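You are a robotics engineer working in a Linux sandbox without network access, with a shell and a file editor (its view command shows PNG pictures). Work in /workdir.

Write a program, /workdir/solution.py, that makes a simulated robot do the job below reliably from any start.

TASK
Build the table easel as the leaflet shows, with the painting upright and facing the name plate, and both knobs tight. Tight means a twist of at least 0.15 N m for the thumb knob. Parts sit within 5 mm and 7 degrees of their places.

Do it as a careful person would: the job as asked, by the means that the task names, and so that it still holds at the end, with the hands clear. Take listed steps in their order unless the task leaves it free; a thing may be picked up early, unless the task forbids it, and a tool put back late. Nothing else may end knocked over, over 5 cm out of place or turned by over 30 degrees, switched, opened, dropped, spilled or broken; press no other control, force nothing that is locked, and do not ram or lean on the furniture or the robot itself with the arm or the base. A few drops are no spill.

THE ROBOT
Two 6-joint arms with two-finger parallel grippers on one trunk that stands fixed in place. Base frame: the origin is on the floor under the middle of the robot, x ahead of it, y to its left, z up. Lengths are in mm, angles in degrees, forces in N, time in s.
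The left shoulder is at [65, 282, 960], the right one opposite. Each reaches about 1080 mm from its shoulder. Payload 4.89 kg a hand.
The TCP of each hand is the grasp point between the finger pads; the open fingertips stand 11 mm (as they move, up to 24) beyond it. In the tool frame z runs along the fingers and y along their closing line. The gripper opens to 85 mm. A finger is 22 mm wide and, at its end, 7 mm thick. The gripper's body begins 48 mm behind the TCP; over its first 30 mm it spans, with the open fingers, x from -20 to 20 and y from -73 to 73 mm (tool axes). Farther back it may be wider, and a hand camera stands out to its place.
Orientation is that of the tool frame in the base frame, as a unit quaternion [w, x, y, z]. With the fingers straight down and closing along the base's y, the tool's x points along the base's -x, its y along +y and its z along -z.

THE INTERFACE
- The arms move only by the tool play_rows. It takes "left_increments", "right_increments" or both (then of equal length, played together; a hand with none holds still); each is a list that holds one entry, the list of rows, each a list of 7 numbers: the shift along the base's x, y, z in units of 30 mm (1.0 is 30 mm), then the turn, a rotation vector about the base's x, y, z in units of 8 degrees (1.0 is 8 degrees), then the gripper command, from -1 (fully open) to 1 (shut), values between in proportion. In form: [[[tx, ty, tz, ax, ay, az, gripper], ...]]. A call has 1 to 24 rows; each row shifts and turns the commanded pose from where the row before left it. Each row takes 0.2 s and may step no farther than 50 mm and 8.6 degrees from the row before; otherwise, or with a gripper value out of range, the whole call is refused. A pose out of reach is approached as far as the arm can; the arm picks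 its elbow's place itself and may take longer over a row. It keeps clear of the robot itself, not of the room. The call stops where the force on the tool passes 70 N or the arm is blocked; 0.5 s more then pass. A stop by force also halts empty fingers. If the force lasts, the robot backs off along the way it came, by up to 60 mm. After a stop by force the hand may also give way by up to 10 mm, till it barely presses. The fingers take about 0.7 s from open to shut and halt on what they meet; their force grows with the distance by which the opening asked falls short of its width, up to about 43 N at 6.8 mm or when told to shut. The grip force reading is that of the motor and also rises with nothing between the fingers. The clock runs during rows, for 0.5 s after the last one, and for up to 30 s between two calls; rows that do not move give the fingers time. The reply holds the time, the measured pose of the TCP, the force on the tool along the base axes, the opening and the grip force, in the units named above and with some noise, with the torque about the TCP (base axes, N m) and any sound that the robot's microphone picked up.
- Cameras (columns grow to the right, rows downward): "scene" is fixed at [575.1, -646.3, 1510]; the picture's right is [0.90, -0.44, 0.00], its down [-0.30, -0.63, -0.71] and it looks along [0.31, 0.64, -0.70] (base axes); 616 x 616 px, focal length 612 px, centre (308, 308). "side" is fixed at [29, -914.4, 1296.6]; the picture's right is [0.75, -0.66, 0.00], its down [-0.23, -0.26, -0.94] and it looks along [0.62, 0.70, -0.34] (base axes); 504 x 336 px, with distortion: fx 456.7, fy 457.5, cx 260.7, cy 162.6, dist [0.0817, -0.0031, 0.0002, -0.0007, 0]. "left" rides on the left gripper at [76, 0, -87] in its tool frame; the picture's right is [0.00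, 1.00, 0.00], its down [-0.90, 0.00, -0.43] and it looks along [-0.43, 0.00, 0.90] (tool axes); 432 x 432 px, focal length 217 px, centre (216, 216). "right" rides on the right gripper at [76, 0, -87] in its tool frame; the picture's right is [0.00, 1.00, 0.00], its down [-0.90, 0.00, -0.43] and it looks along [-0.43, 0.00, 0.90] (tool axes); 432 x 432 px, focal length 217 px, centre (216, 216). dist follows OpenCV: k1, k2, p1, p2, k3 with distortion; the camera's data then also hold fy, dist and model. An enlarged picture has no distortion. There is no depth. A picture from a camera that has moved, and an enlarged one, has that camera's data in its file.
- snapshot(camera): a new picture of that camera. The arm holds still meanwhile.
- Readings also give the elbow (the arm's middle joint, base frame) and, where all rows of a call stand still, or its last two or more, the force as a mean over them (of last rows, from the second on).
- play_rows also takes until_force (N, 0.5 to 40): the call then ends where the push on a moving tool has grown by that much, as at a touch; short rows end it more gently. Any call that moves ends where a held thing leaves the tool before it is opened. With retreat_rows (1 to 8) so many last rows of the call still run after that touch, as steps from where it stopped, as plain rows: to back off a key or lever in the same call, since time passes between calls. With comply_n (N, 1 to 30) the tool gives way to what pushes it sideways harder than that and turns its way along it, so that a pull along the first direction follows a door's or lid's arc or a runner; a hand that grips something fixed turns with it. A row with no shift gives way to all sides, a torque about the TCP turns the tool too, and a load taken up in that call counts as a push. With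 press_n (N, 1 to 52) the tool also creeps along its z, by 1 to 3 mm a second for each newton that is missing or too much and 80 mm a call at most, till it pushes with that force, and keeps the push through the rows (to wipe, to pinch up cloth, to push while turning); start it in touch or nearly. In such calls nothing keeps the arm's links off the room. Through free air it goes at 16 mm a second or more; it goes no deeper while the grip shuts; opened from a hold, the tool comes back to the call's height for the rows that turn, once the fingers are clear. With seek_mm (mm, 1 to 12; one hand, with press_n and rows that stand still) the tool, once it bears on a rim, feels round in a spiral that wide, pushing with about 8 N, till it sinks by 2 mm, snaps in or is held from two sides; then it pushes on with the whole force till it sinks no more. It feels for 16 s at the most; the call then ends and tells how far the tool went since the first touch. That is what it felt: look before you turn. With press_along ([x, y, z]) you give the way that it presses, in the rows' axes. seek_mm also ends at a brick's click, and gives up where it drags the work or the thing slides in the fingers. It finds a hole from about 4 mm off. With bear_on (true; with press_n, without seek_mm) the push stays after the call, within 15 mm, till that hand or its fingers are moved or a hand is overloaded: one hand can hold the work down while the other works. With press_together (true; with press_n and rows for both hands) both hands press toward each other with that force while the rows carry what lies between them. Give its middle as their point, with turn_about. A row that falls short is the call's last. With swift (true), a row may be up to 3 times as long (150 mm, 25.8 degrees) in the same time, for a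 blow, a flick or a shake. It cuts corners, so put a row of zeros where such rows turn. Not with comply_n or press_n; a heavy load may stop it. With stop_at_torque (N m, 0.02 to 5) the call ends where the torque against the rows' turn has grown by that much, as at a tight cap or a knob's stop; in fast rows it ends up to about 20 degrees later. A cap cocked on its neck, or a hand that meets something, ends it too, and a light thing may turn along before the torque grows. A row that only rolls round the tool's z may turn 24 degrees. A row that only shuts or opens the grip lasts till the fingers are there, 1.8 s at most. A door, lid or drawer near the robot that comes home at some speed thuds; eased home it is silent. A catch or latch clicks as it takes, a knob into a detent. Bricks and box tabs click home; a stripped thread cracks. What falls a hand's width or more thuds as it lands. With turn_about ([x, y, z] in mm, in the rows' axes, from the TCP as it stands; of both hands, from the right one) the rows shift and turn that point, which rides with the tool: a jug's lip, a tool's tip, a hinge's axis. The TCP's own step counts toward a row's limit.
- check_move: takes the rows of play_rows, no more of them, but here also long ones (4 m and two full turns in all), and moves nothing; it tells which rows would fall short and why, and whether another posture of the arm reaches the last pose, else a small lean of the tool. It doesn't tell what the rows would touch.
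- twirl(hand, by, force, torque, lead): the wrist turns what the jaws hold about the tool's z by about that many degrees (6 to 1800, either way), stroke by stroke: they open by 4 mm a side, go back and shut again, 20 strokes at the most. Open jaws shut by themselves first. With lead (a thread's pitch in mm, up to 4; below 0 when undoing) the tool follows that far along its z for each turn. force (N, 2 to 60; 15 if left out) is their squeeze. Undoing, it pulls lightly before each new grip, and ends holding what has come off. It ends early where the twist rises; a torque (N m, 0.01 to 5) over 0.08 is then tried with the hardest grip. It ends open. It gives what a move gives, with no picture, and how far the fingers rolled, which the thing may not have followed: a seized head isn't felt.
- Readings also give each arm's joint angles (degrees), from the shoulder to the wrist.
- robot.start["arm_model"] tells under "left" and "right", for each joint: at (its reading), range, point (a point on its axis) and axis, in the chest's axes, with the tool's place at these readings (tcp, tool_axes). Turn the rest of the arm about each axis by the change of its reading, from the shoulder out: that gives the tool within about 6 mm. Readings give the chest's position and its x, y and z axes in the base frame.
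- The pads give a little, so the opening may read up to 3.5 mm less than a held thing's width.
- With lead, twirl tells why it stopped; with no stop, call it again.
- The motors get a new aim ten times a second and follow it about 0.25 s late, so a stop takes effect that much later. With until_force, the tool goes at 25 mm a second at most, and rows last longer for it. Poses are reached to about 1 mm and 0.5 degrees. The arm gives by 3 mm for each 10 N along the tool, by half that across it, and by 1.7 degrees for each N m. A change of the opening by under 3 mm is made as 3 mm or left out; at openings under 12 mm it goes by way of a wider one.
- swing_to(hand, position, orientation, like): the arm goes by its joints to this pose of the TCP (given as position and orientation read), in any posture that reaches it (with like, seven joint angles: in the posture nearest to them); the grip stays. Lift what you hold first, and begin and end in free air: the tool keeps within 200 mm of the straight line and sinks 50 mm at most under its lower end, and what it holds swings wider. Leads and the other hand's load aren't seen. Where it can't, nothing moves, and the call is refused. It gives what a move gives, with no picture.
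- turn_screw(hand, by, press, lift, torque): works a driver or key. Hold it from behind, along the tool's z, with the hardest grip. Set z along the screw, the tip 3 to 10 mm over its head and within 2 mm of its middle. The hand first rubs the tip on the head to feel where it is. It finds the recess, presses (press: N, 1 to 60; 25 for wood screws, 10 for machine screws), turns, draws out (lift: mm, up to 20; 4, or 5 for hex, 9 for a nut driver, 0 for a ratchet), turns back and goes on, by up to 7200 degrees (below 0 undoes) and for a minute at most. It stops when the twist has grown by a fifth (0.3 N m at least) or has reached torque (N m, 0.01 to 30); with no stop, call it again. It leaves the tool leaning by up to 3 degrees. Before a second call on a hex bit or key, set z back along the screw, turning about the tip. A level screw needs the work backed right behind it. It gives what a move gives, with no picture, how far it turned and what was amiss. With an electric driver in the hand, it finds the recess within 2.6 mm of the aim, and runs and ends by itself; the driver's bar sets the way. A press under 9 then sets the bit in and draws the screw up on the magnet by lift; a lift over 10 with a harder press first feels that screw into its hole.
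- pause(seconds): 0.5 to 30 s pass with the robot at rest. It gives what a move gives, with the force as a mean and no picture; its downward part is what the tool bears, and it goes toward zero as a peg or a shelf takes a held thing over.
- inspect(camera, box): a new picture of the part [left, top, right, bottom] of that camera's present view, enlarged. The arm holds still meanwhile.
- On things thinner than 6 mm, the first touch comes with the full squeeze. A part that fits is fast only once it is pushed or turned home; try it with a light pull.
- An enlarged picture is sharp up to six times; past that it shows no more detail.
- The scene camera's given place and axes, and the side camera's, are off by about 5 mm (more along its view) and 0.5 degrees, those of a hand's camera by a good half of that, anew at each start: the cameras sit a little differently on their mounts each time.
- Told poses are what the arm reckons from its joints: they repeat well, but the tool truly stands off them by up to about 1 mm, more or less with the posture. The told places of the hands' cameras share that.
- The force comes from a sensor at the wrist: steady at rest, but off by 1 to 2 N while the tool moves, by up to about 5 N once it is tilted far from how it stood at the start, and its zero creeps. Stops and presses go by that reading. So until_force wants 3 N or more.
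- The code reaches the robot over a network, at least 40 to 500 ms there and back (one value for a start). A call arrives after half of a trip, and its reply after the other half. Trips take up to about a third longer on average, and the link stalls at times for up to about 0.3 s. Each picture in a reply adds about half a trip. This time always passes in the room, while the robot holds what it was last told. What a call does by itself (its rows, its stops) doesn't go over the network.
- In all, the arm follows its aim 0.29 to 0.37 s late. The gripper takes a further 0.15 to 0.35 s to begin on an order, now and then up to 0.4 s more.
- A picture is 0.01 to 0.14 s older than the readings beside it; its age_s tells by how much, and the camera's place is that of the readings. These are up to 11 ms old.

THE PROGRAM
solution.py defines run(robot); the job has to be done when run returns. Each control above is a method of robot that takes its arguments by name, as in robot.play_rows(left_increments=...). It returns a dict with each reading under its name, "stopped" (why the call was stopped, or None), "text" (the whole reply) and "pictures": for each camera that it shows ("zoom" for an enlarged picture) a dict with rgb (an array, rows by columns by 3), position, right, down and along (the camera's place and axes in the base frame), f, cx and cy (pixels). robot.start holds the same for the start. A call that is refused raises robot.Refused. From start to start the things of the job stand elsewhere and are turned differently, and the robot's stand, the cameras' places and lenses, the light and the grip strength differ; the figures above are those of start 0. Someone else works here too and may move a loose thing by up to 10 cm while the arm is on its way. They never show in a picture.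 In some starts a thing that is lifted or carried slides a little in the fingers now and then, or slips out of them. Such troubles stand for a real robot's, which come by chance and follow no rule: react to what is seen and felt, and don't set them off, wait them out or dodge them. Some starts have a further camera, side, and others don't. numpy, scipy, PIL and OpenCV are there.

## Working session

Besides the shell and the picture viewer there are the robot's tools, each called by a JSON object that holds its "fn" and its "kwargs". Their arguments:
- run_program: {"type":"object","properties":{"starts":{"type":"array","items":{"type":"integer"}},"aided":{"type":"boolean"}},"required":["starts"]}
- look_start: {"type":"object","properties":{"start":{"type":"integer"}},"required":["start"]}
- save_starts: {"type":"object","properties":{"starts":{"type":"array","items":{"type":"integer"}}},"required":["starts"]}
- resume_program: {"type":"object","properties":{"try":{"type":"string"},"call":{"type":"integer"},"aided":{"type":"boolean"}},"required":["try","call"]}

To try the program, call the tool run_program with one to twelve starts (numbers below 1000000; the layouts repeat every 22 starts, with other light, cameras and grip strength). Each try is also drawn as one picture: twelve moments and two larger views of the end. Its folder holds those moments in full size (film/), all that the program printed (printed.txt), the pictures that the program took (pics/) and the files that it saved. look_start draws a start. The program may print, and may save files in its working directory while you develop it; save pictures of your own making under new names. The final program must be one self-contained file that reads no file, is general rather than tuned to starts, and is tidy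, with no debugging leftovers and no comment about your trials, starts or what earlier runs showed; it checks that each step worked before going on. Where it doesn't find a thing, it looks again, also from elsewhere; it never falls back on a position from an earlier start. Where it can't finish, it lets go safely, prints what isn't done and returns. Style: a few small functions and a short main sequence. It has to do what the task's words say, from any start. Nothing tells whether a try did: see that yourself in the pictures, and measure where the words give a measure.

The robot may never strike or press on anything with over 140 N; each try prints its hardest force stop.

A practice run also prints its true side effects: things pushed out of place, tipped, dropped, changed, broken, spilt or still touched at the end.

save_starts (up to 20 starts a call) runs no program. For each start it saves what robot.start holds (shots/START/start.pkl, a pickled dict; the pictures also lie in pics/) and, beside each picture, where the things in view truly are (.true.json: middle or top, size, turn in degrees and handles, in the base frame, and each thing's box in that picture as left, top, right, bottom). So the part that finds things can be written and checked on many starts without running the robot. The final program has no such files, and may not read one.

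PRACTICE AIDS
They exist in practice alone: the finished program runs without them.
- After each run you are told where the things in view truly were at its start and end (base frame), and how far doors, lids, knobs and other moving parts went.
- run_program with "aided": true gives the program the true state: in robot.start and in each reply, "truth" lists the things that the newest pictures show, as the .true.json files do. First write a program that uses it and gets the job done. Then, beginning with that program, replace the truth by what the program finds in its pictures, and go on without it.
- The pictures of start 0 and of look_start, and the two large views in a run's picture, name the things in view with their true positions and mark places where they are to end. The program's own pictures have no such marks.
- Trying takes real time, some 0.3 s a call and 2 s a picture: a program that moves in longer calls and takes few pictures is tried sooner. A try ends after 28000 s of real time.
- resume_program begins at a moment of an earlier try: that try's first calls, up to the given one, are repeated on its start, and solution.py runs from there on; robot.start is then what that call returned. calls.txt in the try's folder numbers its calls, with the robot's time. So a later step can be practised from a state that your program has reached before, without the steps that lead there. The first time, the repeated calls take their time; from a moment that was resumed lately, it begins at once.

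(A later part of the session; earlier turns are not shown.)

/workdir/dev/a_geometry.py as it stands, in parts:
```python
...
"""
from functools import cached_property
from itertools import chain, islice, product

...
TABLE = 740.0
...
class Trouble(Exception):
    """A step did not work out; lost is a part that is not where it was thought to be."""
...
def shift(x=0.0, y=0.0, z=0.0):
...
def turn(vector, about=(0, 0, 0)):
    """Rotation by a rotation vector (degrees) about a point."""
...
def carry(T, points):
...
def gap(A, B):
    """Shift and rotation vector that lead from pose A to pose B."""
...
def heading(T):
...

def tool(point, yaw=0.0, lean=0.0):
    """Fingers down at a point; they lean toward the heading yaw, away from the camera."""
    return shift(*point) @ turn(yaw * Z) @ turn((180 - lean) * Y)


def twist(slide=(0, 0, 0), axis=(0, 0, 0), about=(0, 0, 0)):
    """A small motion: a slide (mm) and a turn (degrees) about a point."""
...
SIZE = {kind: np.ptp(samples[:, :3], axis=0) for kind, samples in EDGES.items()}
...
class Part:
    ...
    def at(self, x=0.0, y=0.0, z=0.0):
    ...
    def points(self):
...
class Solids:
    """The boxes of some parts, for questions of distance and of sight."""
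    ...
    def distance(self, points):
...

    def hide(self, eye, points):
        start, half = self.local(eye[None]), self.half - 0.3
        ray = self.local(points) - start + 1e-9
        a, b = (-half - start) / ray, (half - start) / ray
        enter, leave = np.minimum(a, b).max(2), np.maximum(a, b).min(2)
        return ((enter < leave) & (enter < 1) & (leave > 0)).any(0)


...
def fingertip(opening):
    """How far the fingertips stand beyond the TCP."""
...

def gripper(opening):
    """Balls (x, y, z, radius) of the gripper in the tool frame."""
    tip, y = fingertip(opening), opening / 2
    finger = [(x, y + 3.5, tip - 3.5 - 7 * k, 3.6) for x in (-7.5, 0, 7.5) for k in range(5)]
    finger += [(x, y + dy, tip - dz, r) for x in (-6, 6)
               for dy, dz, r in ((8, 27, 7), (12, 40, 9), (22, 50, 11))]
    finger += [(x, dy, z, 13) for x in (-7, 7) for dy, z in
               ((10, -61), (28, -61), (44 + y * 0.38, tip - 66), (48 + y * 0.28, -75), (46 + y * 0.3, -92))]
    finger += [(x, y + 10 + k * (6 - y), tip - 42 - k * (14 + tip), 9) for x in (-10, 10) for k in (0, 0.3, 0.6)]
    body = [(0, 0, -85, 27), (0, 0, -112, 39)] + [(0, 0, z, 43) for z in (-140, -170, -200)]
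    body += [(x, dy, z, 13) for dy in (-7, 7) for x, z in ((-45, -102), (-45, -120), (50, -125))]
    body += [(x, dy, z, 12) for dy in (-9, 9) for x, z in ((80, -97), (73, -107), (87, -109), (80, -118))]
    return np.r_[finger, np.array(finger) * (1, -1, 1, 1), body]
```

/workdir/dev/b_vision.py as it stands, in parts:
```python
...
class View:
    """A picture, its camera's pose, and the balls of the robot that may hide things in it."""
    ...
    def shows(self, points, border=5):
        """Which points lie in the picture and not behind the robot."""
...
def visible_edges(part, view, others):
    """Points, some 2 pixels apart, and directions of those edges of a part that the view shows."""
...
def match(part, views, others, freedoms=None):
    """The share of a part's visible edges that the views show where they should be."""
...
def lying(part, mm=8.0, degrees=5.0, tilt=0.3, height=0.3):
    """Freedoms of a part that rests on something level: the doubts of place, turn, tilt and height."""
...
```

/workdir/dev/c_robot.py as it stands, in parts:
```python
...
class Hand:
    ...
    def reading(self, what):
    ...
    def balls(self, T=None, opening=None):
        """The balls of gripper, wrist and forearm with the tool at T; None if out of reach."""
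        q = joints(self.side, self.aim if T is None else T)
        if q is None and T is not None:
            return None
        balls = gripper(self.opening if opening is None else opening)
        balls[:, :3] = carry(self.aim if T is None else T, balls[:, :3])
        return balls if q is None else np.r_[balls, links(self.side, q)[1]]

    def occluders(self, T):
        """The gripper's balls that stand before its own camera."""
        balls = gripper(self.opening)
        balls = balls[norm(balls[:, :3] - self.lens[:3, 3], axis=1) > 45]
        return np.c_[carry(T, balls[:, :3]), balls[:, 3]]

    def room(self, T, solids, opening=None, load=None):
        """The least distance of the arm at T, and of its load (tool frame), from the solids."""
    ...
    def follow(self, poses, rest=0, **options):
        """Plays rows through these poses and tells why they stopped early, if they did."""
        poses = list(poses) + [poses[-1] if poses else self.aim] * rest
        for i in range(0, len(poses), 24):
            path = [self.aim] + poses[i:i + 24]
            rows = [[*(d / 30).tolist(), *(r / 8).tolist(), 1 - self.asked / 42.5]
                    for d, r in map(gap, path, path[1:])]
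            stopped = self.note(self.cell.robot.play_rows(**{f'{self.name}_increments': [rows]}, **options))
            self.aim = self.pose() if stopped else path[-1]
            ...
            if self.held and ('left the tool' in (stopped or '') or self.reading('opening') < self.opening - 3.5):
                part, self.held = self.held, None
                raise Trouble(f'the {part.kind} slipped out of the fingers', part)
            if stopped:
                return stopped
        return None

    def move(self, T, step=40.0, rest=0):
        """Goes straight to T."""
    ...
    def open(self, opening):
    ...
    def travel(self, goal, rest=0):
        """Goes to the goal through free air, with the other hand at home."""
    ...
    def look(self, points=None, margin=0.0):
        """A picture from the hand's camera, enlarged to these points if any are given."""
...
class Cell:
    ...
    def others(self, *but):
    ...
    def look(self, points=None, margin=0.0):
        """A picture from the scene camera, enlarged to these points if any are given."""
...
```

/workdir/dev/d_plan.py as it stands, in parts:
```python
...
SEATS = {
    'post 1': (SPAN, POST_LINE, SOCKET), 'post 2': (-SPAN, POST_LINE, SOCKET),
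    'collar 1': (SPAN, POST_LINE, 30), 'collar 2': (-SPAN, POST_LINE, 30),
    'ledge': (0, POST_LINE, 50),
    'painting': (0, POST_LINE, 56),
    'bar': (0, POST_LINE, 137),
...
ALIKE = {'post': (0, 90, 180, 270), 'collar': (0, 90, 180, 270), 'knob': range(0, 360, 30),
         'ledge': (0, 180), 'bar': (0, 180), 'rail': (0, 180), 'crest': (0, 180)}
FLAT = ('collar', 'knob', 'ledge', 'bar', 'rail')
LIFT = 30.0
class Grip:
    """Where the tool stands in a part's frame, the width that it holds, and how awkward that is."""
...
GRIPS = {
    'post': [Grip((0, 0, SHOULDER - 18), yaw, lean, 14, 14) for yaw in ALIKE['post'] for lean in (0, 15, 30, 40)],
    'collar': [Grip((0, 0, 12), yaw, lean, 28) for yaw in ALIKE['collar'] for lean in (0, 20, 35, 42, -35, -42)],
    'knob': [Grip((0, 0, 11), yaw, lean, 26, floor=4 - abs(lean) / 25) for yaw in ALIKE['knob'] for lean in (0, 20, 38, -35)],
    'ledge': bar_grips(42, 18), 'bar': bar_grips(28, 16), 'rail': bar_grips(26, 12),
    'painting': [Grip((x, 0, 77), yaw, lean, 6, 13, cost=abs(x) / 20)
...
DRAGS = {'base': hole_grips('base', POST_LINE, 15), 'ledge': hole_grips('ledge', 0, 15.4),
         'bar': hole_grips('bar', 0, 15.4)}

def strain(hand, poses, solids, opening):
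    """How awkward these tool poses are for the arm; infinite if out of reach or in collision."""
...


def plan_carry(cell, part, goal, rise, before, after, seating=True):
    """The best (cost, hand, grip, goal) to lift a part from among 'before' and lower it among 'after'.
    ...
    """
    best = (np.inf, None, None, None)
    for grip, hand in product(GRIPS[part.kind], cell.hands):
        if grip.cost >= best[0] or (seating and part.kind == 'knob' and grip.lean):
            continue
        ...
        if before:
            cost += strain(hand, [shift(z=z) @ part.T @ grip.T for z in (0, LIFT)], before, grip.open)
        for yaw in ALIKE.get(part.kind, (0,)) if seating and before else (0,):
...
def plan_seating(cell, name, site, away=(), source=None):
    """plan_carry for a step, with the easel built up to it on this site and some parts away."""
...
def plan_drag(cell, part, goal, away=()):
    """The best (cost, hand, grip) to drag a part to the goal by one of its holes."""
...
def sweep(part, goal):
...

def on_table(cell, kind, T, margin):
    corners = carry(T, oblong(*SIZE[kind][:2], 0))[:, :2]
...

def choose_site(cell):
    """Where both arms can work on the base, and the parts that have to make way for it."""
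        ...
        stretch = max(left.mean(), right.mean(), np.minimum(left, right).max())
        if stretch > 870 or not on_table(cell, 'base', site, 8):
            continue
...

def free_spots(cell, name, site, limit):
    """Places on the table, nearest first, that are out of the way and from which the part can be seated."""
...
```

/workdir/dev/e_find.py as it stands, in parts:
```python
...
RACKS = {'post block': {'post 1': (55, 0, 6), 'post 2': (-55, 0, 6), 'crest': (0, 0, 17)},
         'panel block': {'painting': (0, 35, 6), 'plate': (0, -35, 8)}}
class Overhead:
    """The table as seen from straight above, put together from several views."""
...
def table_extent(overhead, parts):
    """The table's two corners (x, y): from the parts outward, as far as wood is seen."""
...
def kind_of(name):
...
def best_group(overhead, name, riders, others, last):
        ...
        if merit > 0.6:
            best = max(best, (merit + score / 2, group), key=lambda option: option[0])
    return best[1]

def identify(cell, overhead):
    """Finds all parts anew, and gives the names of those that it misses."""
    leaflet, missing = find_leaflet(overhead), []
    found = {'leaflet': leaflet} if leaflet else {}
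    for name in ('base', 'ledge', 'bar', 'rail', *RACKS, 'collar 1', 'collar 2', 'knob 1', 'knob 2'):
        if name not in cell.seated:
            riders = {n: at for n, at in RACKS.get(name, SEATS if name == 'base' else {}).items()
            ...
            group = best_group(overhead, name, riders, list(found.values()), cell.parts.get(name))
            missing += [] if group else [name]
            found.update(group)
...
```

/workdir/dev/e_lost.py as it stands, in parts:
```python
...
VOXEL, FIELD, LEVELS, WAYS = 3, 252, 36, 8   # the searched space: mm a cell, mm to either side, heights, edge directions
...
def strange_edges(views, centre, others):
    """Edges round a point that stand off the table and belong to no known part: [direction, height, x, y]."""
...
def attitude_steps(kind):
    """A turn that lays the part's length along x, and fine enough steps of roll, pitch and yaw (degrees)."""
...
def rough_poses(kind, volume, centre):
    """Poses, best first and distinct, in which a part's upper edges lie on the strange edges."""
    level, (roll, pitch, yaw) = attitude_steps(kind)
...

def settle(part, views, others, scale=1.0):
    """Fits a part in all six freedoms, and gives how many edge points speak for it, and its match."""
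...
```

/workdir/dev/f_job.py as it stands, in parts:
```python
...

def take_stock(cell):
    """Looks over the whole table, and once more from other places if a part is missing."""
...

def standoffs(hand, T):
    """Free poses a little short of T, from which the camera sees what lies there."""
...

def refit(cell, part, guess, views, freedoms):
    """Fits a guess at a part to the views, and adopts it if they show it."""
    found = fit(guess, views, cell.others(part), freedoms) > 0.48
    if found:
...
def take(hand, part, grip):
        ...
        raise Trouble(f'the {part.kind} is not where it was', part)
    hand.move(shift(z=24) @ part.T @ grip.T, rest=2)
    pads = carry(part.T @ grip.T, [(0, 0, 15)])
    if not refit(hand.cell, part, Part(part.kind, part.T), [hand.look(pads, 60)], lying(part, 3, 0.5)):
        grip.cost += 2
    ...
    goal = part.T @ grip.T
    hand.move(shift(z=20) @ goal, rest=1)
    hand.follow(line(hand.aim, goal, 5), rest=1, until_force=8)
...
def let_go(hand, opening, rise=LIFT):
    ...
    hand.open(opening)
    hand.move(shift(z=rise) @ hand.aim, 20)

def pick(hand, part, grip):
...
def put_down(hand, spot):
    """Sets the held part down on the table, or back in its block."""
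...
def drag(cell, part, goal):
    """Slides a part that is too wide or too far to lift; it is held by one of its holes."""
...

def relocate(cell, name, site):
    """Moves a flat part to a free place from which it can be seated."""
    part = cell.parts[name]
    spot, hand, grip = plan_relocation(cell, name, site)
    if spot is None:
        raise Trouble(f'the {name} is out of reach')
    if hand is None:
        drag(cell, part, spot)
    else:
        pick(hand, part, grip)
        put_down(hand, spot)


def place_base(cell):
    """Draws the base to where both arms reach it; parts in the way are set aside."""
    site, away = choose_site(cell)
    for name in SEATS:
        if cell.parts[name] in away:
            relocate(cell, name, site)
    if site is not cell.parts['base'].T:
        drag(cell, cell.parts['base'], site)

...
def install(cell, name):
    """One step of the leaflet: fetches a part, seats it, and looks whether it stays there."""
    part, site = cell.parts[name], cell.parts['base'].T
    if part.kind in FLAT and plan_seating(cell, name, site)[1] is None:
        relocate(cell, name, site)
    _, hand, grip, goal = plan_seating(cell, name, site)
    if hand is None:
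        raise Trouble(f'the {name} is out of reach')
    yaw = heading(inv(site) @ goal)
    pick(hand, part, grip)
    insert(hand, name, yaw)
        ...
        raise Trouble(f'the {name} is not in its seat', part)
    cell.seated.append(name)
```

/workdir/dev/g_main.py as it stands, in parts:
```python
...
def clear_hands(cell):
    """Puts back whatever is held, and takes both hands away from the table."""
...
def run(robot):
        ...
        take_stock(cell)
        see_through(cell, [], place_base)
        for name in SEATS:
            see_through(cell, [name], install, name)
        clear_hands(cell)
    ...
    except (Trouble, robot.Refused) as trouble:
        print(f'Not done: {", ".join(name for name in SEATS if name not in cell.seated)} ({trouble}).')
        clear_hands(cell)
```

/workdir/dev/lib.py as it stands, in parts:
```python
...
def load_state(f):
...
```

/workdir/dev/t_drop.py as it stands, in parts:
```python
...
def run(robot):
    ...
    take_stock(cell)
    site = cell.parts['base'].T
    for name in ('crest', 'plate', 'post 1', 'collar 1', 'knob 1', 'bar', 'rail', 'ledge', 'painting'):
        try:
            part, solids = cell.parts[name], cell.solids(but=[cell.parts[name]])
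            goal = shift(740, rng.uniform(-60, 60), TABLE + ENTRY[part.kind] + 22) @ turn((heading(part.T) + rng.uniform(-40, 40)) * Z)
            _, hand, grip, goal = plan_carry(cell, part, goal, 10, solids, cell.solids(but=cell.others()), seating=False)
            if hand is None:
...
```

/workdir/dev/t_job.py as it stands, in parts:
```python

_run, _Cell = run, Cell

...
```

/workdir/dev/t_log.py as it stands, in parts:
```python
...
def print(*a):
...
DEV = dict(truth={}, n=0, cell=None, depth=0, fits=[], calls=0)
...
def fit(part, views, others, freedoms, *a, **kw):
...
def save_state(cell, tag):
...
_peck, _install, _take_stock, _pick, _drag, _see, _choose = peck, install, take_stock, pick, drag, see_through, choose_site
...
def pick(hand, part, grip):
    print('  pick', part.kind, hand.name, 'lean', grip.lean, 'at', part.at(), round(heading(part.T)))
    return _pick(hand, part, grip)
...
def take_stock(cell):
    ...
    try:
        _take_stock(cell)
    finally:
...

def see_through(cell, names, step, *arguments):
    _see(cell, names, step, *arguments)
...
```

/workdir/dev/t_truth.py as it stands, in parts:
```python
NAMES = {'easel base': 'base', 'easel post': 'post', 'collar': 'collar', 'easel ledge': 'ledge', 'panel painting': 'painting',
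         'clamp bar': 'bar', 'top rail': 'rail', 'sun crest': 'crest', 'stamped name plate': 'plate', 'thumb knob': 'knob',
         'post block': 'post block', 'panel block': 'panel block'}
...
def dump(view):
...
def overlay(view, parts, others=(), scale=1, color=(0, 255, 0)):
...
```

```bash
cd /workdir; cp -r dev dev_bak4; cd dev; python - <<'E'
import re
def sub(f, old, new, n=1):
    s=open(f).read()
    assert s.count(old)>=1, (f, old)
    open(f,'w').write(s.replace(old,new) if n==0 else s.replace(old,new,n))
def between(f, a, b, new):
    s=open(f).read(); i=s.index(a); j=s.index(b,i) if b else len(s)
    open(f,'w').write(s[:i]+new+s[j:])

# ---- geometry
sub('a_geometry.py', '''def tool(point''', '''def upright(T):
    return T[2, 2] > 0.9995


def over(T, height):
    """A tool pose drawn back upward, square to the line along which the fingers close."""
    up = Z - T[2, 1] * T[:3, 1]
    return shift(*height * up / norm(up)) @ T


def tool(point''')
sub('a_geometry.py', "def gripper(opening):", "@cache\ndef gripper(opening):")
sub('a_geometry.py', "from functools import cached_property", "from functools import cache, cached_property")
sub('a_geometry.py', "    def hide(self, eye, points):", '''    def clearance(self, balls):
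        """The least distance of these balls from the solids and the table."""
        return (np.minimum(self.distance(balls[:, :3]), balls[:, 2] - TABLE) - balls[:, 3]).min()

    def hide(self, eye, points):''')
sub('a_geometry.py', '''    return np.r_[finger, np.array(finger) * (1, -1, 1, 1), body]
''', '''    return np.r_[finger, np.array(finger) * (1, -1, 1, 1), body]


def placed(T, balls):
    return np.c_[carry(T, balls[:, :3]), balls[:, 3]]
''')

# ---- robot
sub('c_robot.py', '''        balls = gripper(self.opening if opening is None else opening)
        balls[:, :3] = carry(self.aim if T is None else T, balls[:, :3])
''', '''        balls = placed(self.aim if T is None else T, gripper(self.opening if opening is None else opening))
''')
sub('c_robot.py', '''        balls = balls[norm(balls[:, :3] - self.lens[:3, 3], axis=1) > 45]
        return np.c_[carry(T, balls[:, :3]), balls[:, 3]]
''', '''        return placed(T, balls[norm(balls[:, :3] - self.lens[:3, 3], axis=1) > 45])
''')
sub('c_robot.py', '''                part, self.held = self.held, None
                raise Trouble(f'the {part.kind} slipped out of the fingers', part)
            if stopped:
                return stopped
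        return None
''', '''                self.slipped()
            if stopped:
                return stopped
        return None

    def slipped(self):
        """Gives the load up for lost, unless the fingers have caught it again by its top."""
        part, self.held = self.held, None
        self.follow([], rest=4)
        self.opening = max(0.0, float(self.reading('opening')))
        if self.opening > 2.5:
            top = carry(self.aim, fingertip(self.opening) * Z)[2] + 10
            self.held, self.hold = part, inv(self.aim) @ shift(z=top - part.points()[:, 2].max()) @ part.T
        raise Trouble(f'the {part.kind} slipped in the fingers', part)
''')

# ---- planning
sub('d_plan.py', '''def strain(hand''', '''# Points at which a fallen part may be pinched.
PINCHES = {kind: [(x, 0, SIZE[kind][2] / 2) for x in (0, -35, 35, -65, 65)] for kind in ('ledge', 'bar', 'rail')}
PINCHES |= {'post': [(0, 0, z) for z in (145, 120, 90)], 'collar': [(0, 0, 10)], 'knob': [(0, 0, 11)],
            'crest': [(0, 0, 36)], 'plate': [(0, 0, 20)], 'painting': list(product((0, -54, 54), [0], (79, 45, 11)))}
# Turns that lay a part on the table in ways that it keeps, the most useful first.
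RESTS = dict.fromkeys(FLAT, (0 * X, 90 * Y, -90 * Y, 90 * X, -90 * X, 180 * X))
RESTS |= {'post': RESTS['bar'][1:5], 'crest': (90 * X, -90 * X), 'plate': (0 * X, -90 * X, 90 * X),
          'painting': RESTS['bar'][:3]}
PAD = np.array([(x, 0, -z) for x, z in product(range(-10, 11, 2), range(1, 28, 2)) if abs(x) < z + 8])


@cache
def pinches(kind):
    """Tool poses in a part's frame, from all round it, each with the width that it holds."""
    poses, middle = [], Z * SIZE[kind][2] / 2
    for axis, frame in enumerate((turn(90 * Z), np.eye(4), turn(90 * X))):
        width = SIZE[kind][axis]
        for point, yaw, lean in product(PINCHES[kind] * (width < 76), (0, 180), range(0, 360, 15)):
            centre = np.where(np.arange(3) == axis, middle, point)
            poses.append((shift(*centre) @ frame @ tool((0, 0, 0), yaw, lean) @ shift(z=11 - fingertip(width)), width))
    return poses


def free_grips(kind, places):
    """Grips that suit a part in each of these places (pose, solids), as deep as what bears it allows."""
    body, margin = Solids([Part(kind, np.eye(4))]), min(2.2, SIZE[kind].min() / 5)
    for T, width in pinches(kind):
        upward = [pose[2, :3] @ T[:3, 2] for pose, _ in places]
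        if max(upward) > -0.4:
            continue
        for pose, solids in places * 2:
            T = inv(pose) @ over(pose @ T, max(0, margin - solids.clearance(placed(pose @ T, gripper(width)))))
        pads = [carry(T, PAD + (0, side * (width / 2 - 1.5), fingertip(width))) for side in (1, -1)]
        cover = 4 * min((body.distance(pad) < 0).sum() for pad in pads)
        balls = np.vstack([placed(inv(pose) @ over(pose @ T, up), gripper(width + 4))
                           for (pose, _), up in product(places, (0, 12, 24))])
        if cover > 15 and (body.distance(balls[:, :3]) > balls[:, 3] + 1).all():
            cost = 300 / cover + norm(T[:3, 3] - Z * SIZE[kind][2] / 2) / 25 + sum(12 * (1 + u) ** 2 for u in upward)
            grip = Grip((0, 0, 0), 0, 0, width, 0, cost=cost)
            grip.T = T
            yield grip


def strain(hand''')
sub('d_plan.py', '''    best = (np.inf, None, None, None)
    for grip, hand in product(GRIPS[part.kind], cell.hands):
''', '''    best, grips = (np.inf, None, None, None), GRIPS[part.kind]
    if before and not (upright(part.T) and upright(goal)):
        grips = [] if seating and part.kind in FLAT else free_grips(part.kind, [(part.T, before), (goal, after)])
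    for grip, hand in product(grips, cell.hands):
''')
sub('d_plan.py', "[shift(z=z) @ part.T @ grip.T for z in (0, LIFT)]", "[over(part.T @ grip.T, z) for z in (0, LIFT)]")
between('d_plan.py', 'def on_table', 'def choose_site', '''def on_table(cell, points, margin):
    return ((points[..., :2] > cell.table[0] + margin) & (points[..., :2] < cell.table[1] - margin)).all()


''')
sub('d_plan.py', "on_table(cell, 'base', site, 8)", "on_table(cell, Part('base', site).points(), 8)")
between('d_plan.py', 'def free_spots', None, '''def resting(kind, way):
    """A part turned this way and laid on the table's plane, with its middle over the origin."""
    part = Part(kind, turn(way))
    return shift(*-part.middle()[:2], TABLE - part.points()[:, 2].min()) @ part.T


def free_spots(cell, name, site, rest, limit):
    """Poses on the table, nearest first, out of the way; with a limit, those from which seating costs less."""
    part, base = cell.parts[name], cell.parts['base']
    taken, swept, here = cell.solids(but=[part]), sweep(base, site), part.middle()
    pitch, margin, yaws = (25, 24, range(0, 360, 30)) if upright(rest) else (60, 45, range(0, 360, 45))
    if part.kind == 'knob' and upright(rest) and upright(part.T):
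        yaws = (heading(part.T),)
    spots = [(np.hypot(x - here[0], y - here[1]) + abs((yaw - heading(part.T) + 180) % 360 - 180) / 2, x, y, yaw)
             for x, y, yaw in product(range(600, 976, pitch), range(-650, 651, pitch), yaws)]
    for _, x, y, yaw in sorted(spots):
        spot = Part(part.kind, shift(x, y) @ turn(yaw * Z) @ rest)
        if np.hypot(x - 60, abs(y) - 420) < (940 if limit else 780) and on_table(cell, spot.points(), margin):
            if min(taken.distance(spot.points()).min(), swept.distance(spot.points()).min()) > margin:
                if not limit or plan_seating(cell, name, site, source=spot)[0] < limit:
                    yield spot.T


def plan_relocation(cell, name, site):
    """The (spot, hand, grip) to carry a part to a free spot, best one to seat it from; no hand means a drag."""
    part, solids = cell.parts[name], cell.solids(but=[cell.parts[name]])
    outlines = np.vstack([other.points() for other in cell.others(part)])
    rests = [resting(part.kind, way) for way in RESTS[part.kind]]
    rests = [rest for rest in rests if (upright(rest) and upright(part.T))
             or any(free_grips(part.kind, [(part.T, solids), (rest, Solids([]))]))]
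    for limit, rest in product((9, np.inf, None), rests):
        if limit and not upright(rest) and (limit == 9 or part.kind in FLAT):
            continue
        for spot in islice(free_spots(cell, name, site, rest, limit), 150):
            _, hand, grip, _ = plan_carry(cell, part, spot, LIFT, solids, solids, seating=False)
            if hand or (part.kind in DRAGS and upright(part.T) and upright(spot)
                        and sweep(part, spot).distance(outlines).min() > 8 and plan_drag(cell, part, spot)[1]):
                return spot, hand, grip
    raise Trouble(f'the {name} is out of reach')
''')

# ---- identify
sub('e_find.py', '''            best = max(best, (merit + score / 2, group), key=lambda option: option[0])''',
'''            unmoved = last is not None and norm(part.at() - last.at()) < 12
            best = max(best, (merit + score / 2 + 0.3 * unmoved, group), key=lambda option: option[0])''')
sub('e_find.py', '''def identify(cell, overhead):
    """Finds all parts anew, and gives the names of those that it misses."""''', '''def identify(cell, overhead, strays=()):
    """Finds all parts anew, the strays last, and gives the names of the others that it misses."""''')
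sub('e_find.py', '''    for name in ('base', 'ledge', 'bar', 'rail', *RACKS, 'collar 1', 'collar 2', 'knob 1', 'knob 2'):
''', '''    names = ('base', 'ledge', 'bar', 'rail', *RACKS, 'collar 1', 'collar 2', 'knob 1', 'knob 2')
    for name in sorted(names, key=strays.__contains__):
''')
sub('e_find.py', "missing += [] if group else [name]", "missing += [] if group or name in strays else [name]")

# ---- finder
sub('e_lost.py', '"""Poses, best first and distinct, in which a part\'s upper edges lie on the strange edges."""',
 '"""Poses that lay a part\'s upper edges on the strange edges: the best level ones, and distinct leaning ones."""')
between('e_lost.py', 'def settle', None, '''def settle(part, views, others, scale):
    """Fits a part in all six freedoms, and gives the number of its visible edge points and their match."""
    level, steps = attitude_steps(part.kind)
    along = (part.T @ inv(level))[:3, 0]
    side = np.cross(Z + 0.01 * X, along) / norm(np.cross(Z + 0.01 * X, along))
    turns = [twist(axis=0.7 * scale * step * axis, about=part.middle())
             for step, axis in zip(steps, (along, side, np.cross(along, side)))]
    fit(part, views, others, [twist(5 * scale * e) for e in (X, Y, Z)] + turns, 2)
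    core = part.middle() + np.outer((-0.3, 0, 0.3), SIZE[part.kind].max() * along)
    solids = Solids(other for other in others if other.kind != 'post' or part.kind == 'post')
    if solids.distance(core).min() < -1 or part.points()[:, 2].min() < TABLE - 3.5:
        return 0, 0.0
    return sum(len(visible_edges(part, view, others)[0]) for view in views), match(part, views, others)


def blank_out(volume, centre, points):
    """Clears the strange edges round these points, at all heights."""
    for i, j in np.rint((points - centre)[:, :2] / VOXEL + FIELD / VOXEL).astype(int).clip(3):
        volume[:, :, i - 3:i + 4, j - 3:j + 4] = 0


def best_flip(part, views, others, expected):
    """Of the half turns of a part the one that the views bear out; in doubt the nearest to what is expected."""
    options = []
    for axis in (0 * X, 180 * X, 180 * Y, 180 * Z):
        flip = Part(part.kind, part.T @ turn(axis, Z * SIZE[part.kind][2] / 2))
        count, quality = settle(flip, views, others, 0.5)
        options.append((count * (quality - 0.28 + 0.012 * (flip.T * expected)[:3, :3].sum()), quality, flip))
    return max(options, key=lambda option: option[0])[1:]


def find_fallen(last, guesses, views, centre, others):
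    """A part as it lies near a point, in whatever pose; None if the views do not show it."""
    volume = strange_edges(views, centre, others)
    for _ in range(3):
        parts = [Part(last.kind, T) for T in guesses + rough_poses(last.kind, volume, centre)]
        merits = [count * (quality - 0.55) if count > 100 else -1e9
                  for count, quality in (settle(part, views, others, 1.0) for part in parts)]
        quality, part = best_flip(parts[np.argmax(merits)], views, others, last.T)
        if quality > 0.6:
            return bedded(part, others)
        blank_out(volume, centre, np.vstack([part.points() for part in parts]))
    return None


def bedded(part, others):
    """The part laid level and onto what bears it, as far as that lies within the doubt of a fit."""
    kind, middle = part.kind, Z * SIZE[part.kind][2] / 2
    if kind in ('collar', 'rail') and part.T[2, 2] < 0:
        part.T = part.T @ turn(180 * X, middle)
    if kind == 'knob' and abs(part.T[2, 2]) < 0.99:
        part.T = part.T @ turn(-np.degrees(np.arctan2(*part.T[2, :2])) * Z)
    axis = abs(part.T[2, :3]).argmax()
    level = Part(kind, turn(np.degrees(np.cross(part.T[:3, axis], Z)) / part.T[2, axis], part.middle()) @ part.T)
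    if norm(level.points() - part.points(), axis=1).max() < 2.2:
        part = level
    tops = [other.points()[:, 2].max() for other in others if Solids([other]).distance(part.points()).min() < 4]
    drop = min(part.points()[:, 2].min() - np.array([TABLE, *tops]), key=abs)
    return Part(kind, shift(z=-drop * (abs(drop) < 2.5)) @ part.T)
''')

# ---- job
between('f_job.py', 'def take_stock', 'def standoffs', '''def take_stock(cell, strays=()):
    """Looks over the whole table, and once more from other places if a part is missing."""
    views = []
    for x, places in ((730, (500, 280, 60)), (790, (400, 170, -30))):
        for hand, y in product(cell.hands, places):
            hand.travel(tool((x, hand.side * y, 1080), 0, 5), rest=2)
            views.append(hand.look())
        overhead = Overhead(views)
        if not identify(cell, overhead, strays):
            break
    missing = [name for name in ('base', *SEATS) if name not in cell.parts]
    if missing:
        raise Trouble(f'not found: {", ".join(missing)}')
    cell.table = table_extent(overhead, cell.others())


def look_round(cell, part, marks, margin):
    """Pictures of some points near a part, from the free poses, well apart, that show them best."""
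    solids, hidden, options, views = cell.solids(), cell.solids(but=[part]).hide, [], []
    centre, heights = marks.mean(0), {275, min(275, 70 + norm(np.ptp(marks, axis=0)))}
    places = product((-270, -180, -90, 0, 90), range(-210, 211, 70), heights)
    for hand, place, yaw, lean in product(cell.hands, places, (0, 70, -70), (0, 25)):
        T = tool(centre + place, yaw, lean)
        if hand.room(T, solids, 85) > 25:
            view = View(hand.picture, T @ hand.lens, hand.occluders(T))
            eye = view.eye[:3, 3]
            seen = view.shows(marks, 30) & ~hidden(eye, marks)
            options.append([1.5 * seen.mean() - norm(eye - centre) / 400 - abs(yaw) / 1000, eye, hand, T])
    for _ in range(4 if options else 0):
        _, eye, hand, T = max(options, key=lambda option: option[0])
        for option in options:
            option[0] -= max(0, 1 - norm(option[1] - eye) / 200)
        hand.travel(T, rest=2)
        views.append(hand.look(marks, margin))
    return views


def examine(cell, name, marks, margin, guesses):
    """Looks round some points for a part that may lie in any pose, and tells whether it is found."""
    last, centre = cell.parts[name], np.r_[marks.mean(0)[:2], TABLE]
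    views = look_round(cell, last, marks, margin)
    part = views and find_fallen(last, guesses, views, centre, cell.others(last))
    cell.parts[name] = part or last
    return bool(part)


def confirm(cell, name):
    """Examines a part closely where it is thought to lie."""
    return examine(cell, name, cell.parts[name].points(), 30, [cell.parts[name].T])


def search(cell, name, last):
    """Looks for a stray part where it was last, where the survey has it, and then all round."""
    guess, done = cell.parts[name], []
    guesses = [guess.T, cell.parts['base'].T @ shift(*SEATS[name])]
    field = np.array(list(product((-90, -30, 30, 90), (-90, -30, 30, 90), [TABLE + 8])))
    around = sorted(product((0, -200, 200, -400, 400), repeat=2), key=norm)[:21]
    for centre in [last.middle()[:2], guess.middle()[:2], *(last.middle()[:2] + around)]:
        centre = np.clip(centre, cell.table[0] + 70, cell.table[1] - 30)
        if all(norm(centre - old) > 80 for old in done):
            done.append(centre)
            cell.parts[name] = last
            if examine(cell, name, field + (*centre, 0), 90, guesses) and confirm(cell, name):
                return
    raise Trouble(f'the {name} is lost')


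''')
sub('f_job.py', '''def refit(cell, part, guess, views, freedoms):
    """Fits a guess at a part to the views, and adopts it if they show it."""
    found = fit(guess, views, cell.others(part), freedoms) > 0.48''', '''def refit(cell, part, guess, views, freedoms, least=0.48):
    """Fits a guess at a part to the views, and adopts it if they show it."""
    found = fit(guess, views, cell.others(part), freedoms) > least''')
sub('f_job.py', '''    hand.move(shift(z=24) @ part.T @ grip.T, rest=2)''', '''    hand.move(over(part.T @ grip.T, 24), rest=2)''')
sub('f_job.py', "[hand.look(pads, 60)], lying(part, 3, 0.5)):", "[hand.look(pads, 75)], lying(part, 3, 0.5), 0.6):")
sub('f_job.py', "    hand.move(shift(z=20) @ goal, rest=1)", "    hand.move(over(goal, 20), rest=1)")
sub('f_job.py', "    hand.move(shift(z=rise) @ hand.aim, 20)", "    hand.move(over(hand.aim, rise), 20)")
between('f_job.py', 'def relocate', 'def place_base', '''def relocate(cell, name, site):
    """Moves a part to a free place from which it can be seated; a fallen one is turned up step by step."""
    for _ in range(4):
        part = cell.parts[name]
        spot, hand, grip = plan_relocation(cell, name, site)
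        turned = not (upright(part.T) and upright(spot))
        if hand is None:
            drag(cell, part, spot)
        else:
            pick(hand, part, grip)
            put_down(hand, spot)
        if turned:
            hand.open(85)
            if not confirm(cell, name):
                raise Trouble(f'the {name} did not stay where it was put', part)
        if plan_seating(cell, name, site)[1]:
            return
    raise Trouble(f'the {name} cannot be made ready')


''')
sub('f_job.py', "        if cell.parts[name] in away:\n", "        if cell.parts[name] in away or not upright(cell.parts[name].T):\n")
sub('f_job.py', '''    part, site = cell.parts[name], cell.parts['base'].T
    if part.kind in FLAT and plan_seating(cell, name, site)[1] is None:
        relocate(cell, name, site)
    _, hand, grip, goal = plan_seating(cell, name, site)
    if hand is None:
        raise Trouble(f'the {name} is out of reach')
    yaw = heading(inv(site) @ goal)
''', '''    site = cell.parts['base'].T
    if plan_seating(cell, name, site)[1] is None:
        relocate(cell, name, site)
    _, hand, grip, goal = plan_seating(cell, name, site)
    part, yaw = cell.parts[name], heading(inv(site) @ goal)
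''')
sub('f_job.py', '''    cell.seated.append(name)
''', '''    cell.seated.append(name)


def in_seat(cell, name):
    d, r = gap(cell.parts['base'].T @ shift(*SEATS[name]), cell.parts[name].T)
    return norm(d) < 3.5 and any(norm(gap(turn(yaw * Z), turn(r))[1]) < 5 for yaw in ALIKE.get(kind_of(name), [0]))
''')
between('g_main.py', 'def see_through', 'def run', '''def see_through(cell, step, *names):
    """Does a step; after a mishap it looks over the table anew, finds what has strayed and tries again."""
    for _ in range(6):
        try:
            return step(cell, *names)
        except Trouble as trouble:
            print(f'Trying again: {trouble}.')
            strays = {name: cell.parts[name] for name in SEATS if name in names or cell.parts[name] is trouble.lost}
            clear_hands(cell)
            take_stock(cell, strays)
            for name, last in strays.items():
                search(cell, name, last)
            if names and in_seat(cell, *names):
                return cell.seated.extend(names)
    raise Trouble('the same step went wrong six times')


''')
sub('g_main.py', "see_through(cell, [], place_base)", "see_through(cell, place_base)")
sub('g_main.py', "see_through(cell, [name], install, name)", "see_through(cell, install, name)")
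sub('g_main.py', '''({trouble}).')
        clear_hands(cell)''', '''({trouble}).')
        with suppress(Trouble, robot.Refused):
            clear_hands(cell)''')
sub('a_geometry.py', "from functools", "from contextlib import suppress\nfrom functools")
sub('a_geometry.py', "chain, islice", "islice")

# ---- dev wrappers
sub('t_log.py', "def take_stock(cell):", "def take_stock(cell, strays=()):")
sub('t_log.py', "        _take_stock(cell)", "        _take_stock(cell, strays)")
between('t_log.py', 'def see_through', '_run, _Cell', '''def see_through(cell, step, *names):
    _see(cell, step, *names)
    save_state(cell, names[0] if names else 'site')


_find_fallen, _plan_relocation, _put_down = find_fallen, plan_relocation, put_down
DEV['finds'] = []


def _tilt(T):
    return round(float(np.degrees(np.arccos(np.clip(T[2, 2], -1, 1)))))


def find_fallen(last, guesses, views, centre, others):
    t0 = _time.process_time()
    part = _find_fallen(last, guesses, views, centre, others)
    ts = [t for t in DEV['truth'].values() if NAMES.get(t['name']) == last.kind and all(norm(o.middle() - t['centre']) > 8 for o in others if o.kind == last.kind)]
    t = ts[0] if ts else None
    DEV['n'] += 1
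    print('  find#%d [%d] %s at' % (DEV['n'], DEV['calls'], last.kind), centre[:2].round(), '->', part and ('tilt', _tilt(part.T), 'q %.2f' % match(part, views, others), t and part.middle() - t['centre']),
          'true', t and (t['centre'], t.get('tilt'), t['foot_top_z'][0]), 'cpu %.0f' % (_time.process_time() - t0))
    cv2.imwrite('f%03d_find.jpg' % DEV['n'], np.hstack([overlay(v, [part] if part else [], others) for v in views])[:, :, ::-1])
    DEV['finds'].append(dict(n=DEV['n'], kind=last.kind, last=last.T, guesses=guesses, views=[dump(v) for v in views], centre=centre, others=[(o.kind, o.T) for o in others], t=t, found=part and part.T))
    pickle.dump(DEV['finds'], open('finds.pkl', 'wb'))
    return part


def plan_relocation(cell, name, site):
    t0 = _time.process_time()
    save_state(cell, 'reloc%d' % DEV['n'])
    spot, hand, grip = _plan_relocation(cell, name, site)
    print('  relocate', name, 'tilt', _tilt(cell.parts[name].T), '->', _tilt(spot), spot[:3, 3].round(), 'cpu %.0f' % (_time.process_time() - t0))
    return spot, hand, grip


''')
sub('t_log.py', "'lean', grip.lean, 'at'", "'lean', 180 - _tilt(part.T @ grip.T), 'w', round(grip.width), 'cost %.1f' % grip.cost, 'at'")
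E
./build.sh t_truth.py t_log.py t_job.py; grep -n "gripper(" [a-h]_*.py | head -20; cat o_plan.py
```

```text
1817 ../solution.py
a_geometry.py:274:def gripper(opening):
c_robot.py:38:        balls = placed(self.aim if T is None else T, gripper(self.opening if opening is None else opening))
c_robot.py:43:        balls = gripper(self.opening)
d_plan.py:108:            T = inv(pose) @ over(pose @ T, max(0, margin - solids.clearance(placed(pose @ T, gripper(width)))))
d_plan.py:111:        balls = np.vstack([placed(inv(pose) @ over(pose @ T, up), gripper(width + 4))
from lib import *
import sys, json, glob
class R: pass
LEAF={0:(1128,-210,-6),1:(1078,-140,3),2:(1141,-190,-3),3:(1183,-127,0),4:(1138,-210,6),8:(1098,-328,15),12:(1143,-75,-3),13:(1141,-212,3),14:(1141,-185,-3),16:(1111,-360,-3),18:(1118,-190,-3),19:(1131,-265,-3)}
def layout(s):
    r=R(); r.start=pickle.load(open(f'../shots/{s}/start.pkl','rb')); cell=Cell(r)
    th={}
    for f in glob.glob(f'../shots/{s}/pics/*.true.json'):
        d=json.load(open(f)); d=d if isinstance(d,list) else d.get('things',d)
        for t in d: th[(t['name'],tuple(t['centre']))]=t
    cell.parts=true_parts(list(th.values()))
    pts=np.vstack([p.points() for p in cell.parts.values()]); cell.table=np.array([pts.min(0)[:2],pts.max(0)[:2]])+[[-8],[8]]
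    TB=pickle.load(open('tables.pkl','rb')); mid=(cell.table[0][1]+cell.table[1][1])/2
    cell.table=TB[s] if s in TB else np.array([[578,mid-600],[1050,mid+600]])
    if s in LEAF: cell.parts['leaflet']=Part('leaflet',shift(*LEAF[s][:2],TABLE)@turn(LEAF[s][2]*Z))
    return cell
if __name__=='__main__':
  for s in map(int,sys.argv[1:]):
    cell=layout(s); t=time.time()
    try: site,away=choose_site(cell)
    except Trouble as e: print(s,e); continue
    names=[n for n,p in cell.parts.items() if p in away]; out=[]
    print(s,'%.0fs'%(time.time()-t),'site',site[:2,3],round(heading(site)),'from',cell.parts['base'].at()[:2],round(heading(cell.parts['base'].T)),names)
    def reloc(n):
        t=time.time(); part=cell.parts[n]
        spot,hand,grip=plan_relocation(cell,n,site)
        if spot is not None:
            out.append('[%s %s %s/%.0f -> %s/%.0f %.0fs]'%(n,'carry' if hand else 'DRAG',part.T[:2,3],heading(part.T),spot[:2,3],heading(spot),time.time()-t)); part.T=spot; return
        out.append('[%s STUCK %.0fs]'%(n,time.time()-t))
    for n in names: reloc(n)
    cell.parts['base'].T=site
    for n in SEATS:
        c,h,g,goal=plan_seating(cell,n,site)
        if h is None: reloc(n); c,h,g,goal=plan_seating(cell,n,site)
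        out.append('%s:%s%s/%.0f'%(n[:3],h and h.name[0],g and g.lean,c)); cell.parts[n].T=site@shift(*SEATS[n])
    print('    ',' '.join(out))Traceback (most recent call last):
  File "<stdin>", line 395, in <module>
  File "<stdin>", line 7, in between
ValueError: substring not found
```

```bash
cd /workdir/dev; for f in *.py; do cmp -s $f ../dev_bak4/$f || echo changed $f; done; grep -n "^def " f_job.py g_main.py | cut -c1-60 | tr '\n' ';'
```

```text
changed a_geometry.py
changed c_robot.py
changed d_plan.py
changed e_find.py
changed e_lost.py
changed f_job.py
changed g_main.py
changed t_log.py
f_job.py:5:def calibrate(hand):;f_job.py:17:def take_stock(cell, strays=()):;f_job.py:33:def look_round(cell, part, marks, margin):;f_job.py:54:def examine(cell, name, marks, margin, guesses):;f_job.py:63:def confirm(cell, name):;f_job.py:68:def search(cell, name, last):;f_job.py:84:def standoffs(hand, T):;f_job.py:91:def refit(cell, part, guess, views, freedoms, le;f_job.py:99:def locate(hand, part, T, mm=7.0, degrees=5.0):;f_job.py:109:def check_hold(hand):;f_job.py:124:def take(hand, part, grip):;f_job.py:146:def let_go(hand, opening, rise=LIFT):;f_job.py:152:def pick(hand, part, grip):;f_job.py:158:def put_down(hand, spot):;f_job.py:169:def drag(cell, part, goal):;f_job.py:187:def relocate(cell, name, site):;f_job.py:207:def place_base(cell):;f_job.py:219:def bearers(name):;f_job.py:230:def vantage(hand, near, marks, tried):;f_job.py:250:def sight_bearer(hand, name, marks):;f_job.py:270:def seat_and_mouth(cell, name):;f_job.py:286:def hover(hand, name, yaw, tried):;f_job.py:302:def rise_to(hand, height):;f_job.py:307:def peck(hand, above, seat):;f_job.py:315:def shortfall(hand, seat):;f_job.py:321:def lower(hand, seat, mouth, pecks):;f_job.py:340:def catch_thread(hand,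 seat, mouth, pecks):;f_job.py:353:def insert(hand, name, yaw):;f_job.py:366:def tighten(hand):;f_job.py:378:def install(cell, name):;f_job.py:397:def in_seat(cell, name):;g_main.py:5:def clear_hands(cell):;g_main.py:15:def see_through(cell, step, *names):;g_main.py:32:def run(robot):;
```

```bash
cd /workdir/dev; diff t_log.py ../dev_bak4/t_log.py; grep -n "_Cell" t_*.py
```

```text
127c127
< def take_stock(cell, strays=()):
---
> def take_stock(cell):
136c136
<         _take_stock(cell, strays)
---
>         _take_stock(cell)
t_job.py:3:_run, _Cell = run, Cell
t_job.py:6:class Cell(_Cell):
```

```bash
cd /workdir/dev; python - <<'E'
s=open('t_log.py').read()
s=s[:s.index('def see_through')]+'''def see_through(cell, step, *names):
    _see(cell, step, *names)
    save_state(cell, names[0] if names else 'site')


_find_fallen, _plan_relocation, _put_down = find_fallen, plan_relocation, put_down
DEV['finds'] = []


def _tilt(T):
    return round(float(np.degrees(np.arccos(np.clip(T[2, 2], -1, 1)))))


def find_fallen(last, guesses, views, centre, others):
    t0 = _time.process_time()
    part = _find_fallen(last, guesses, views, centre, others)
    ts = [t for t in DEV['truth'].values() if NAMES.get(t['name']) == last.kind and all(norm(o.middle() - t['centre']) > 8 for o in others if o.kind == last.kind)]
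    t = ts[0] if ts else None
    DEV['n'] += 1
    print('  find#%d [%d] %s at' % (DEV['n'], DEV['calls'], last.kind), centre[:2].round(), '->', part and 'tilt %d q %.2f err %s' % (_tilt(part.T), match(part, views, others), t and (part.middle() - t['centre']).round(1)),
          'true', t and (t['centre'], t.get('tilt'), t['foot_top_z'][0]), 'cpu %.0f' % (_time.process_time() - t0))
    cv2.imwrite('f%03d_find.jpg' % DEV['n'], np.hstack([overlay(v, [part] if part else [], others) for v in views])[:, :, ::-1])
    DEV['finds'].append(dict(n=DEV['n'], kind=last.kind, last=last.T, guesses=guesses, views=[dump(v) for v in views], centre=centre, others=[(o.kind, o.T) for o in others], t=t, found=part and part.T))
    pickle.dump(DEV['finds'], open('finds.pkl', 'wb'))
    return part


def plan_relocation(cell, name, site):
    t0 = _time.process_time()
    save_state(cell, 'reloc%d' % DEV['n'])
    spot, hand, grip = _plan_relocation(cell, name, site)
    print('  relocate', name, 'tilt', _tilt(cell.parts[name].T), '->', _tilt(spot), spot[:3, 3].round(), 'cpu %.0f' % (_time.process_time() - t0))
    return spot, hand, grip
'''
s=s.replace("'lean', grip.lean, 'at'", "'lean', 180 - _tilt(part.T @ grip.T), 'w', round(grip.width), 'cost %.1f' % grip.cost, 'at'")
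open('t_log.py','w').write(s)
E
cat > o_right.py <<'E'
from o_plan import *
rng=np.random.default_rng(int(sys.argv[1]))
def tilt(T): return round(float(np.degrees(np.arccos(np.clip(T[2,2],-1,1)))))
def camlean(T): return (180-tilt(T))*(-1 if T[2,0]>0 else 1)
for f in sys.argv[2:]:
    run,name=f.split(':'); name=name.replace('_',' ')
    prev=(['site']+list(SEATS))[list(SEATS).index(name)].replace(' ','')
    cell=load_state(f'../runs/{run}/state_{prev}.pkl'); site=cell.parts['base'].T; kind=kind_of(name); part=cell.parts[name]; home=part.middle()
    ways={'post':[90*X],'crest':[90*X],'plate':[90*X,-90*X,180*X,0*X],'collar':[90*X],'knob':[90*X,180*X,45*X,130*X],'painting':[0*X,70*X]}.get(kind,[90*X,180*X,20*Y])
    for way in ways:
      for rep in range(2):
        while True:
            T=shift(*(home[:2]+rng.uniform(0,0.7)*(site[:2,3]-home[:2])+rng.normal(0,40,2)))@turn(rng.uniform(0,360)*Z)@resting(kind,way)
            if cell.solids(but=[part]).distance(Part(kind,T).points()).min()>3 and on_table(cell,Part(kind,T).points(),0): break
        part.T=T; out=[]; t=time.time()
        for _ in range(4):
            c,h,g,goal=plan_seating(cell,name,site)
            if h: out.append('SEAT %s c%.0f w%.0f %d>%d'%(h.name[0],c,g.width,camlean(part.T@g.T),camlean(goal@g.T))); break
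            try: spot,h,g=plan_relocation(cell,name,site)
            except Trouble as e: out.append('STUCK'); break
            out.append('[%s c%.0f w%.0f %d>%d tilt %d %s]'%(h.name[0],g.cost,g.width,camlean(part.T@g.T),camlean(spot@g.T),tilt(spot),spot[:2,3].round()) if h else 'DRAG'); part.T=spot
        print(name,way,T[:2,3].round(),' '.join(out),'%.0fs'%(time.time()-t),flush=True)
E
(timeout 550 python o_right.py 1 020_start47:post_1 020_start40:post_2 020_start47:collar_1 020_start47:knob_1 020_start47:crest 020_start40:crest > /tmp/a.txt 2>&1 & timeout 550 python o_right.py 1 020_start47:plate 020_start47:ledge 020_start47:rail 020_start47:painting > /tmp/b.txt 2>&1; wait); cat /tmp/a.txt /tmp/b.txt
```

```text
Traceback (most recent call last):
  File "/workdir/dev/o_right.py", line 17, in <module>
    c,h,g,goal=plan_seating(cell,name,site)
               ~~~~~~~~~~~~^^^^^^^^^^^^^^^^
  File "/workdir/dev/d_plan.py", line 160, in plan_seating
    return plan_carry(cell, source or part, site @ shift(*SEATS[name]), rise, source and solids, solids)
  File "/workdir/dev/d_plan.py", line 138, in plan_carry
    for grip, hand in product(grips, cell.hands):
                      ~~~~~~~^^^^^^^^^^^^^^^^^^^
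  File "/workdir/dev/d_plan.py", line 103, in free_grips
    for T, width in pinches(kind):
                    ~~~~~~~^^^^^^
  File "/workdir/dev/d_plan.py", line 94, in pinches
    for point, yaw, lean in product(PINCHES[kind] * (width < 76), (0, 180), range(0, 360, 15)):
                                    ~~~~~~~~~~~~~~^~~~~~~~~~~~~~
TypeError: can't multiply sequence by non-int of type 'numpy.bool'
Traceback (most recent call last):
  File "/workdir/dev/o_right.py", line 17, in <module>
    c,h,g,goal=plan_seating(cell,name,site)
               ~~~~~~~~~~~~^^^^^^^^^^^^^^^^
  File "/workdir/dev/d_plan.py", line 160, in plan_seating
    return plan_carry(cell, source or part, site @ shift(*SEATS[name]), rise, source and solids, solids)
  File "/workdir/dev/d_plan.py", line 138, in plan_carry
    for grip, hand in product(grips, cell.hands):
                      ~~~~~~~^^^^^^^^^^^^^^^^^^^
  File "/workdir/dev/d_plan.py", line 103, in free_grips
    for T, width in pinches(kind):
                    ~~~~~~~^^^^^^
  File "/workdir/dev/d_plan.py", line 94, in pinches
    for point, yaw, lean in product(PINCHES[kind] * (width < 76), (0, 180), range(0, 360, 15)):
                                    ~~~~~~~~~~~~~~^~~~~~~~~~~~~~
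TypeError: can't multiply sequence by non-int of type 'numpy.bool'
```

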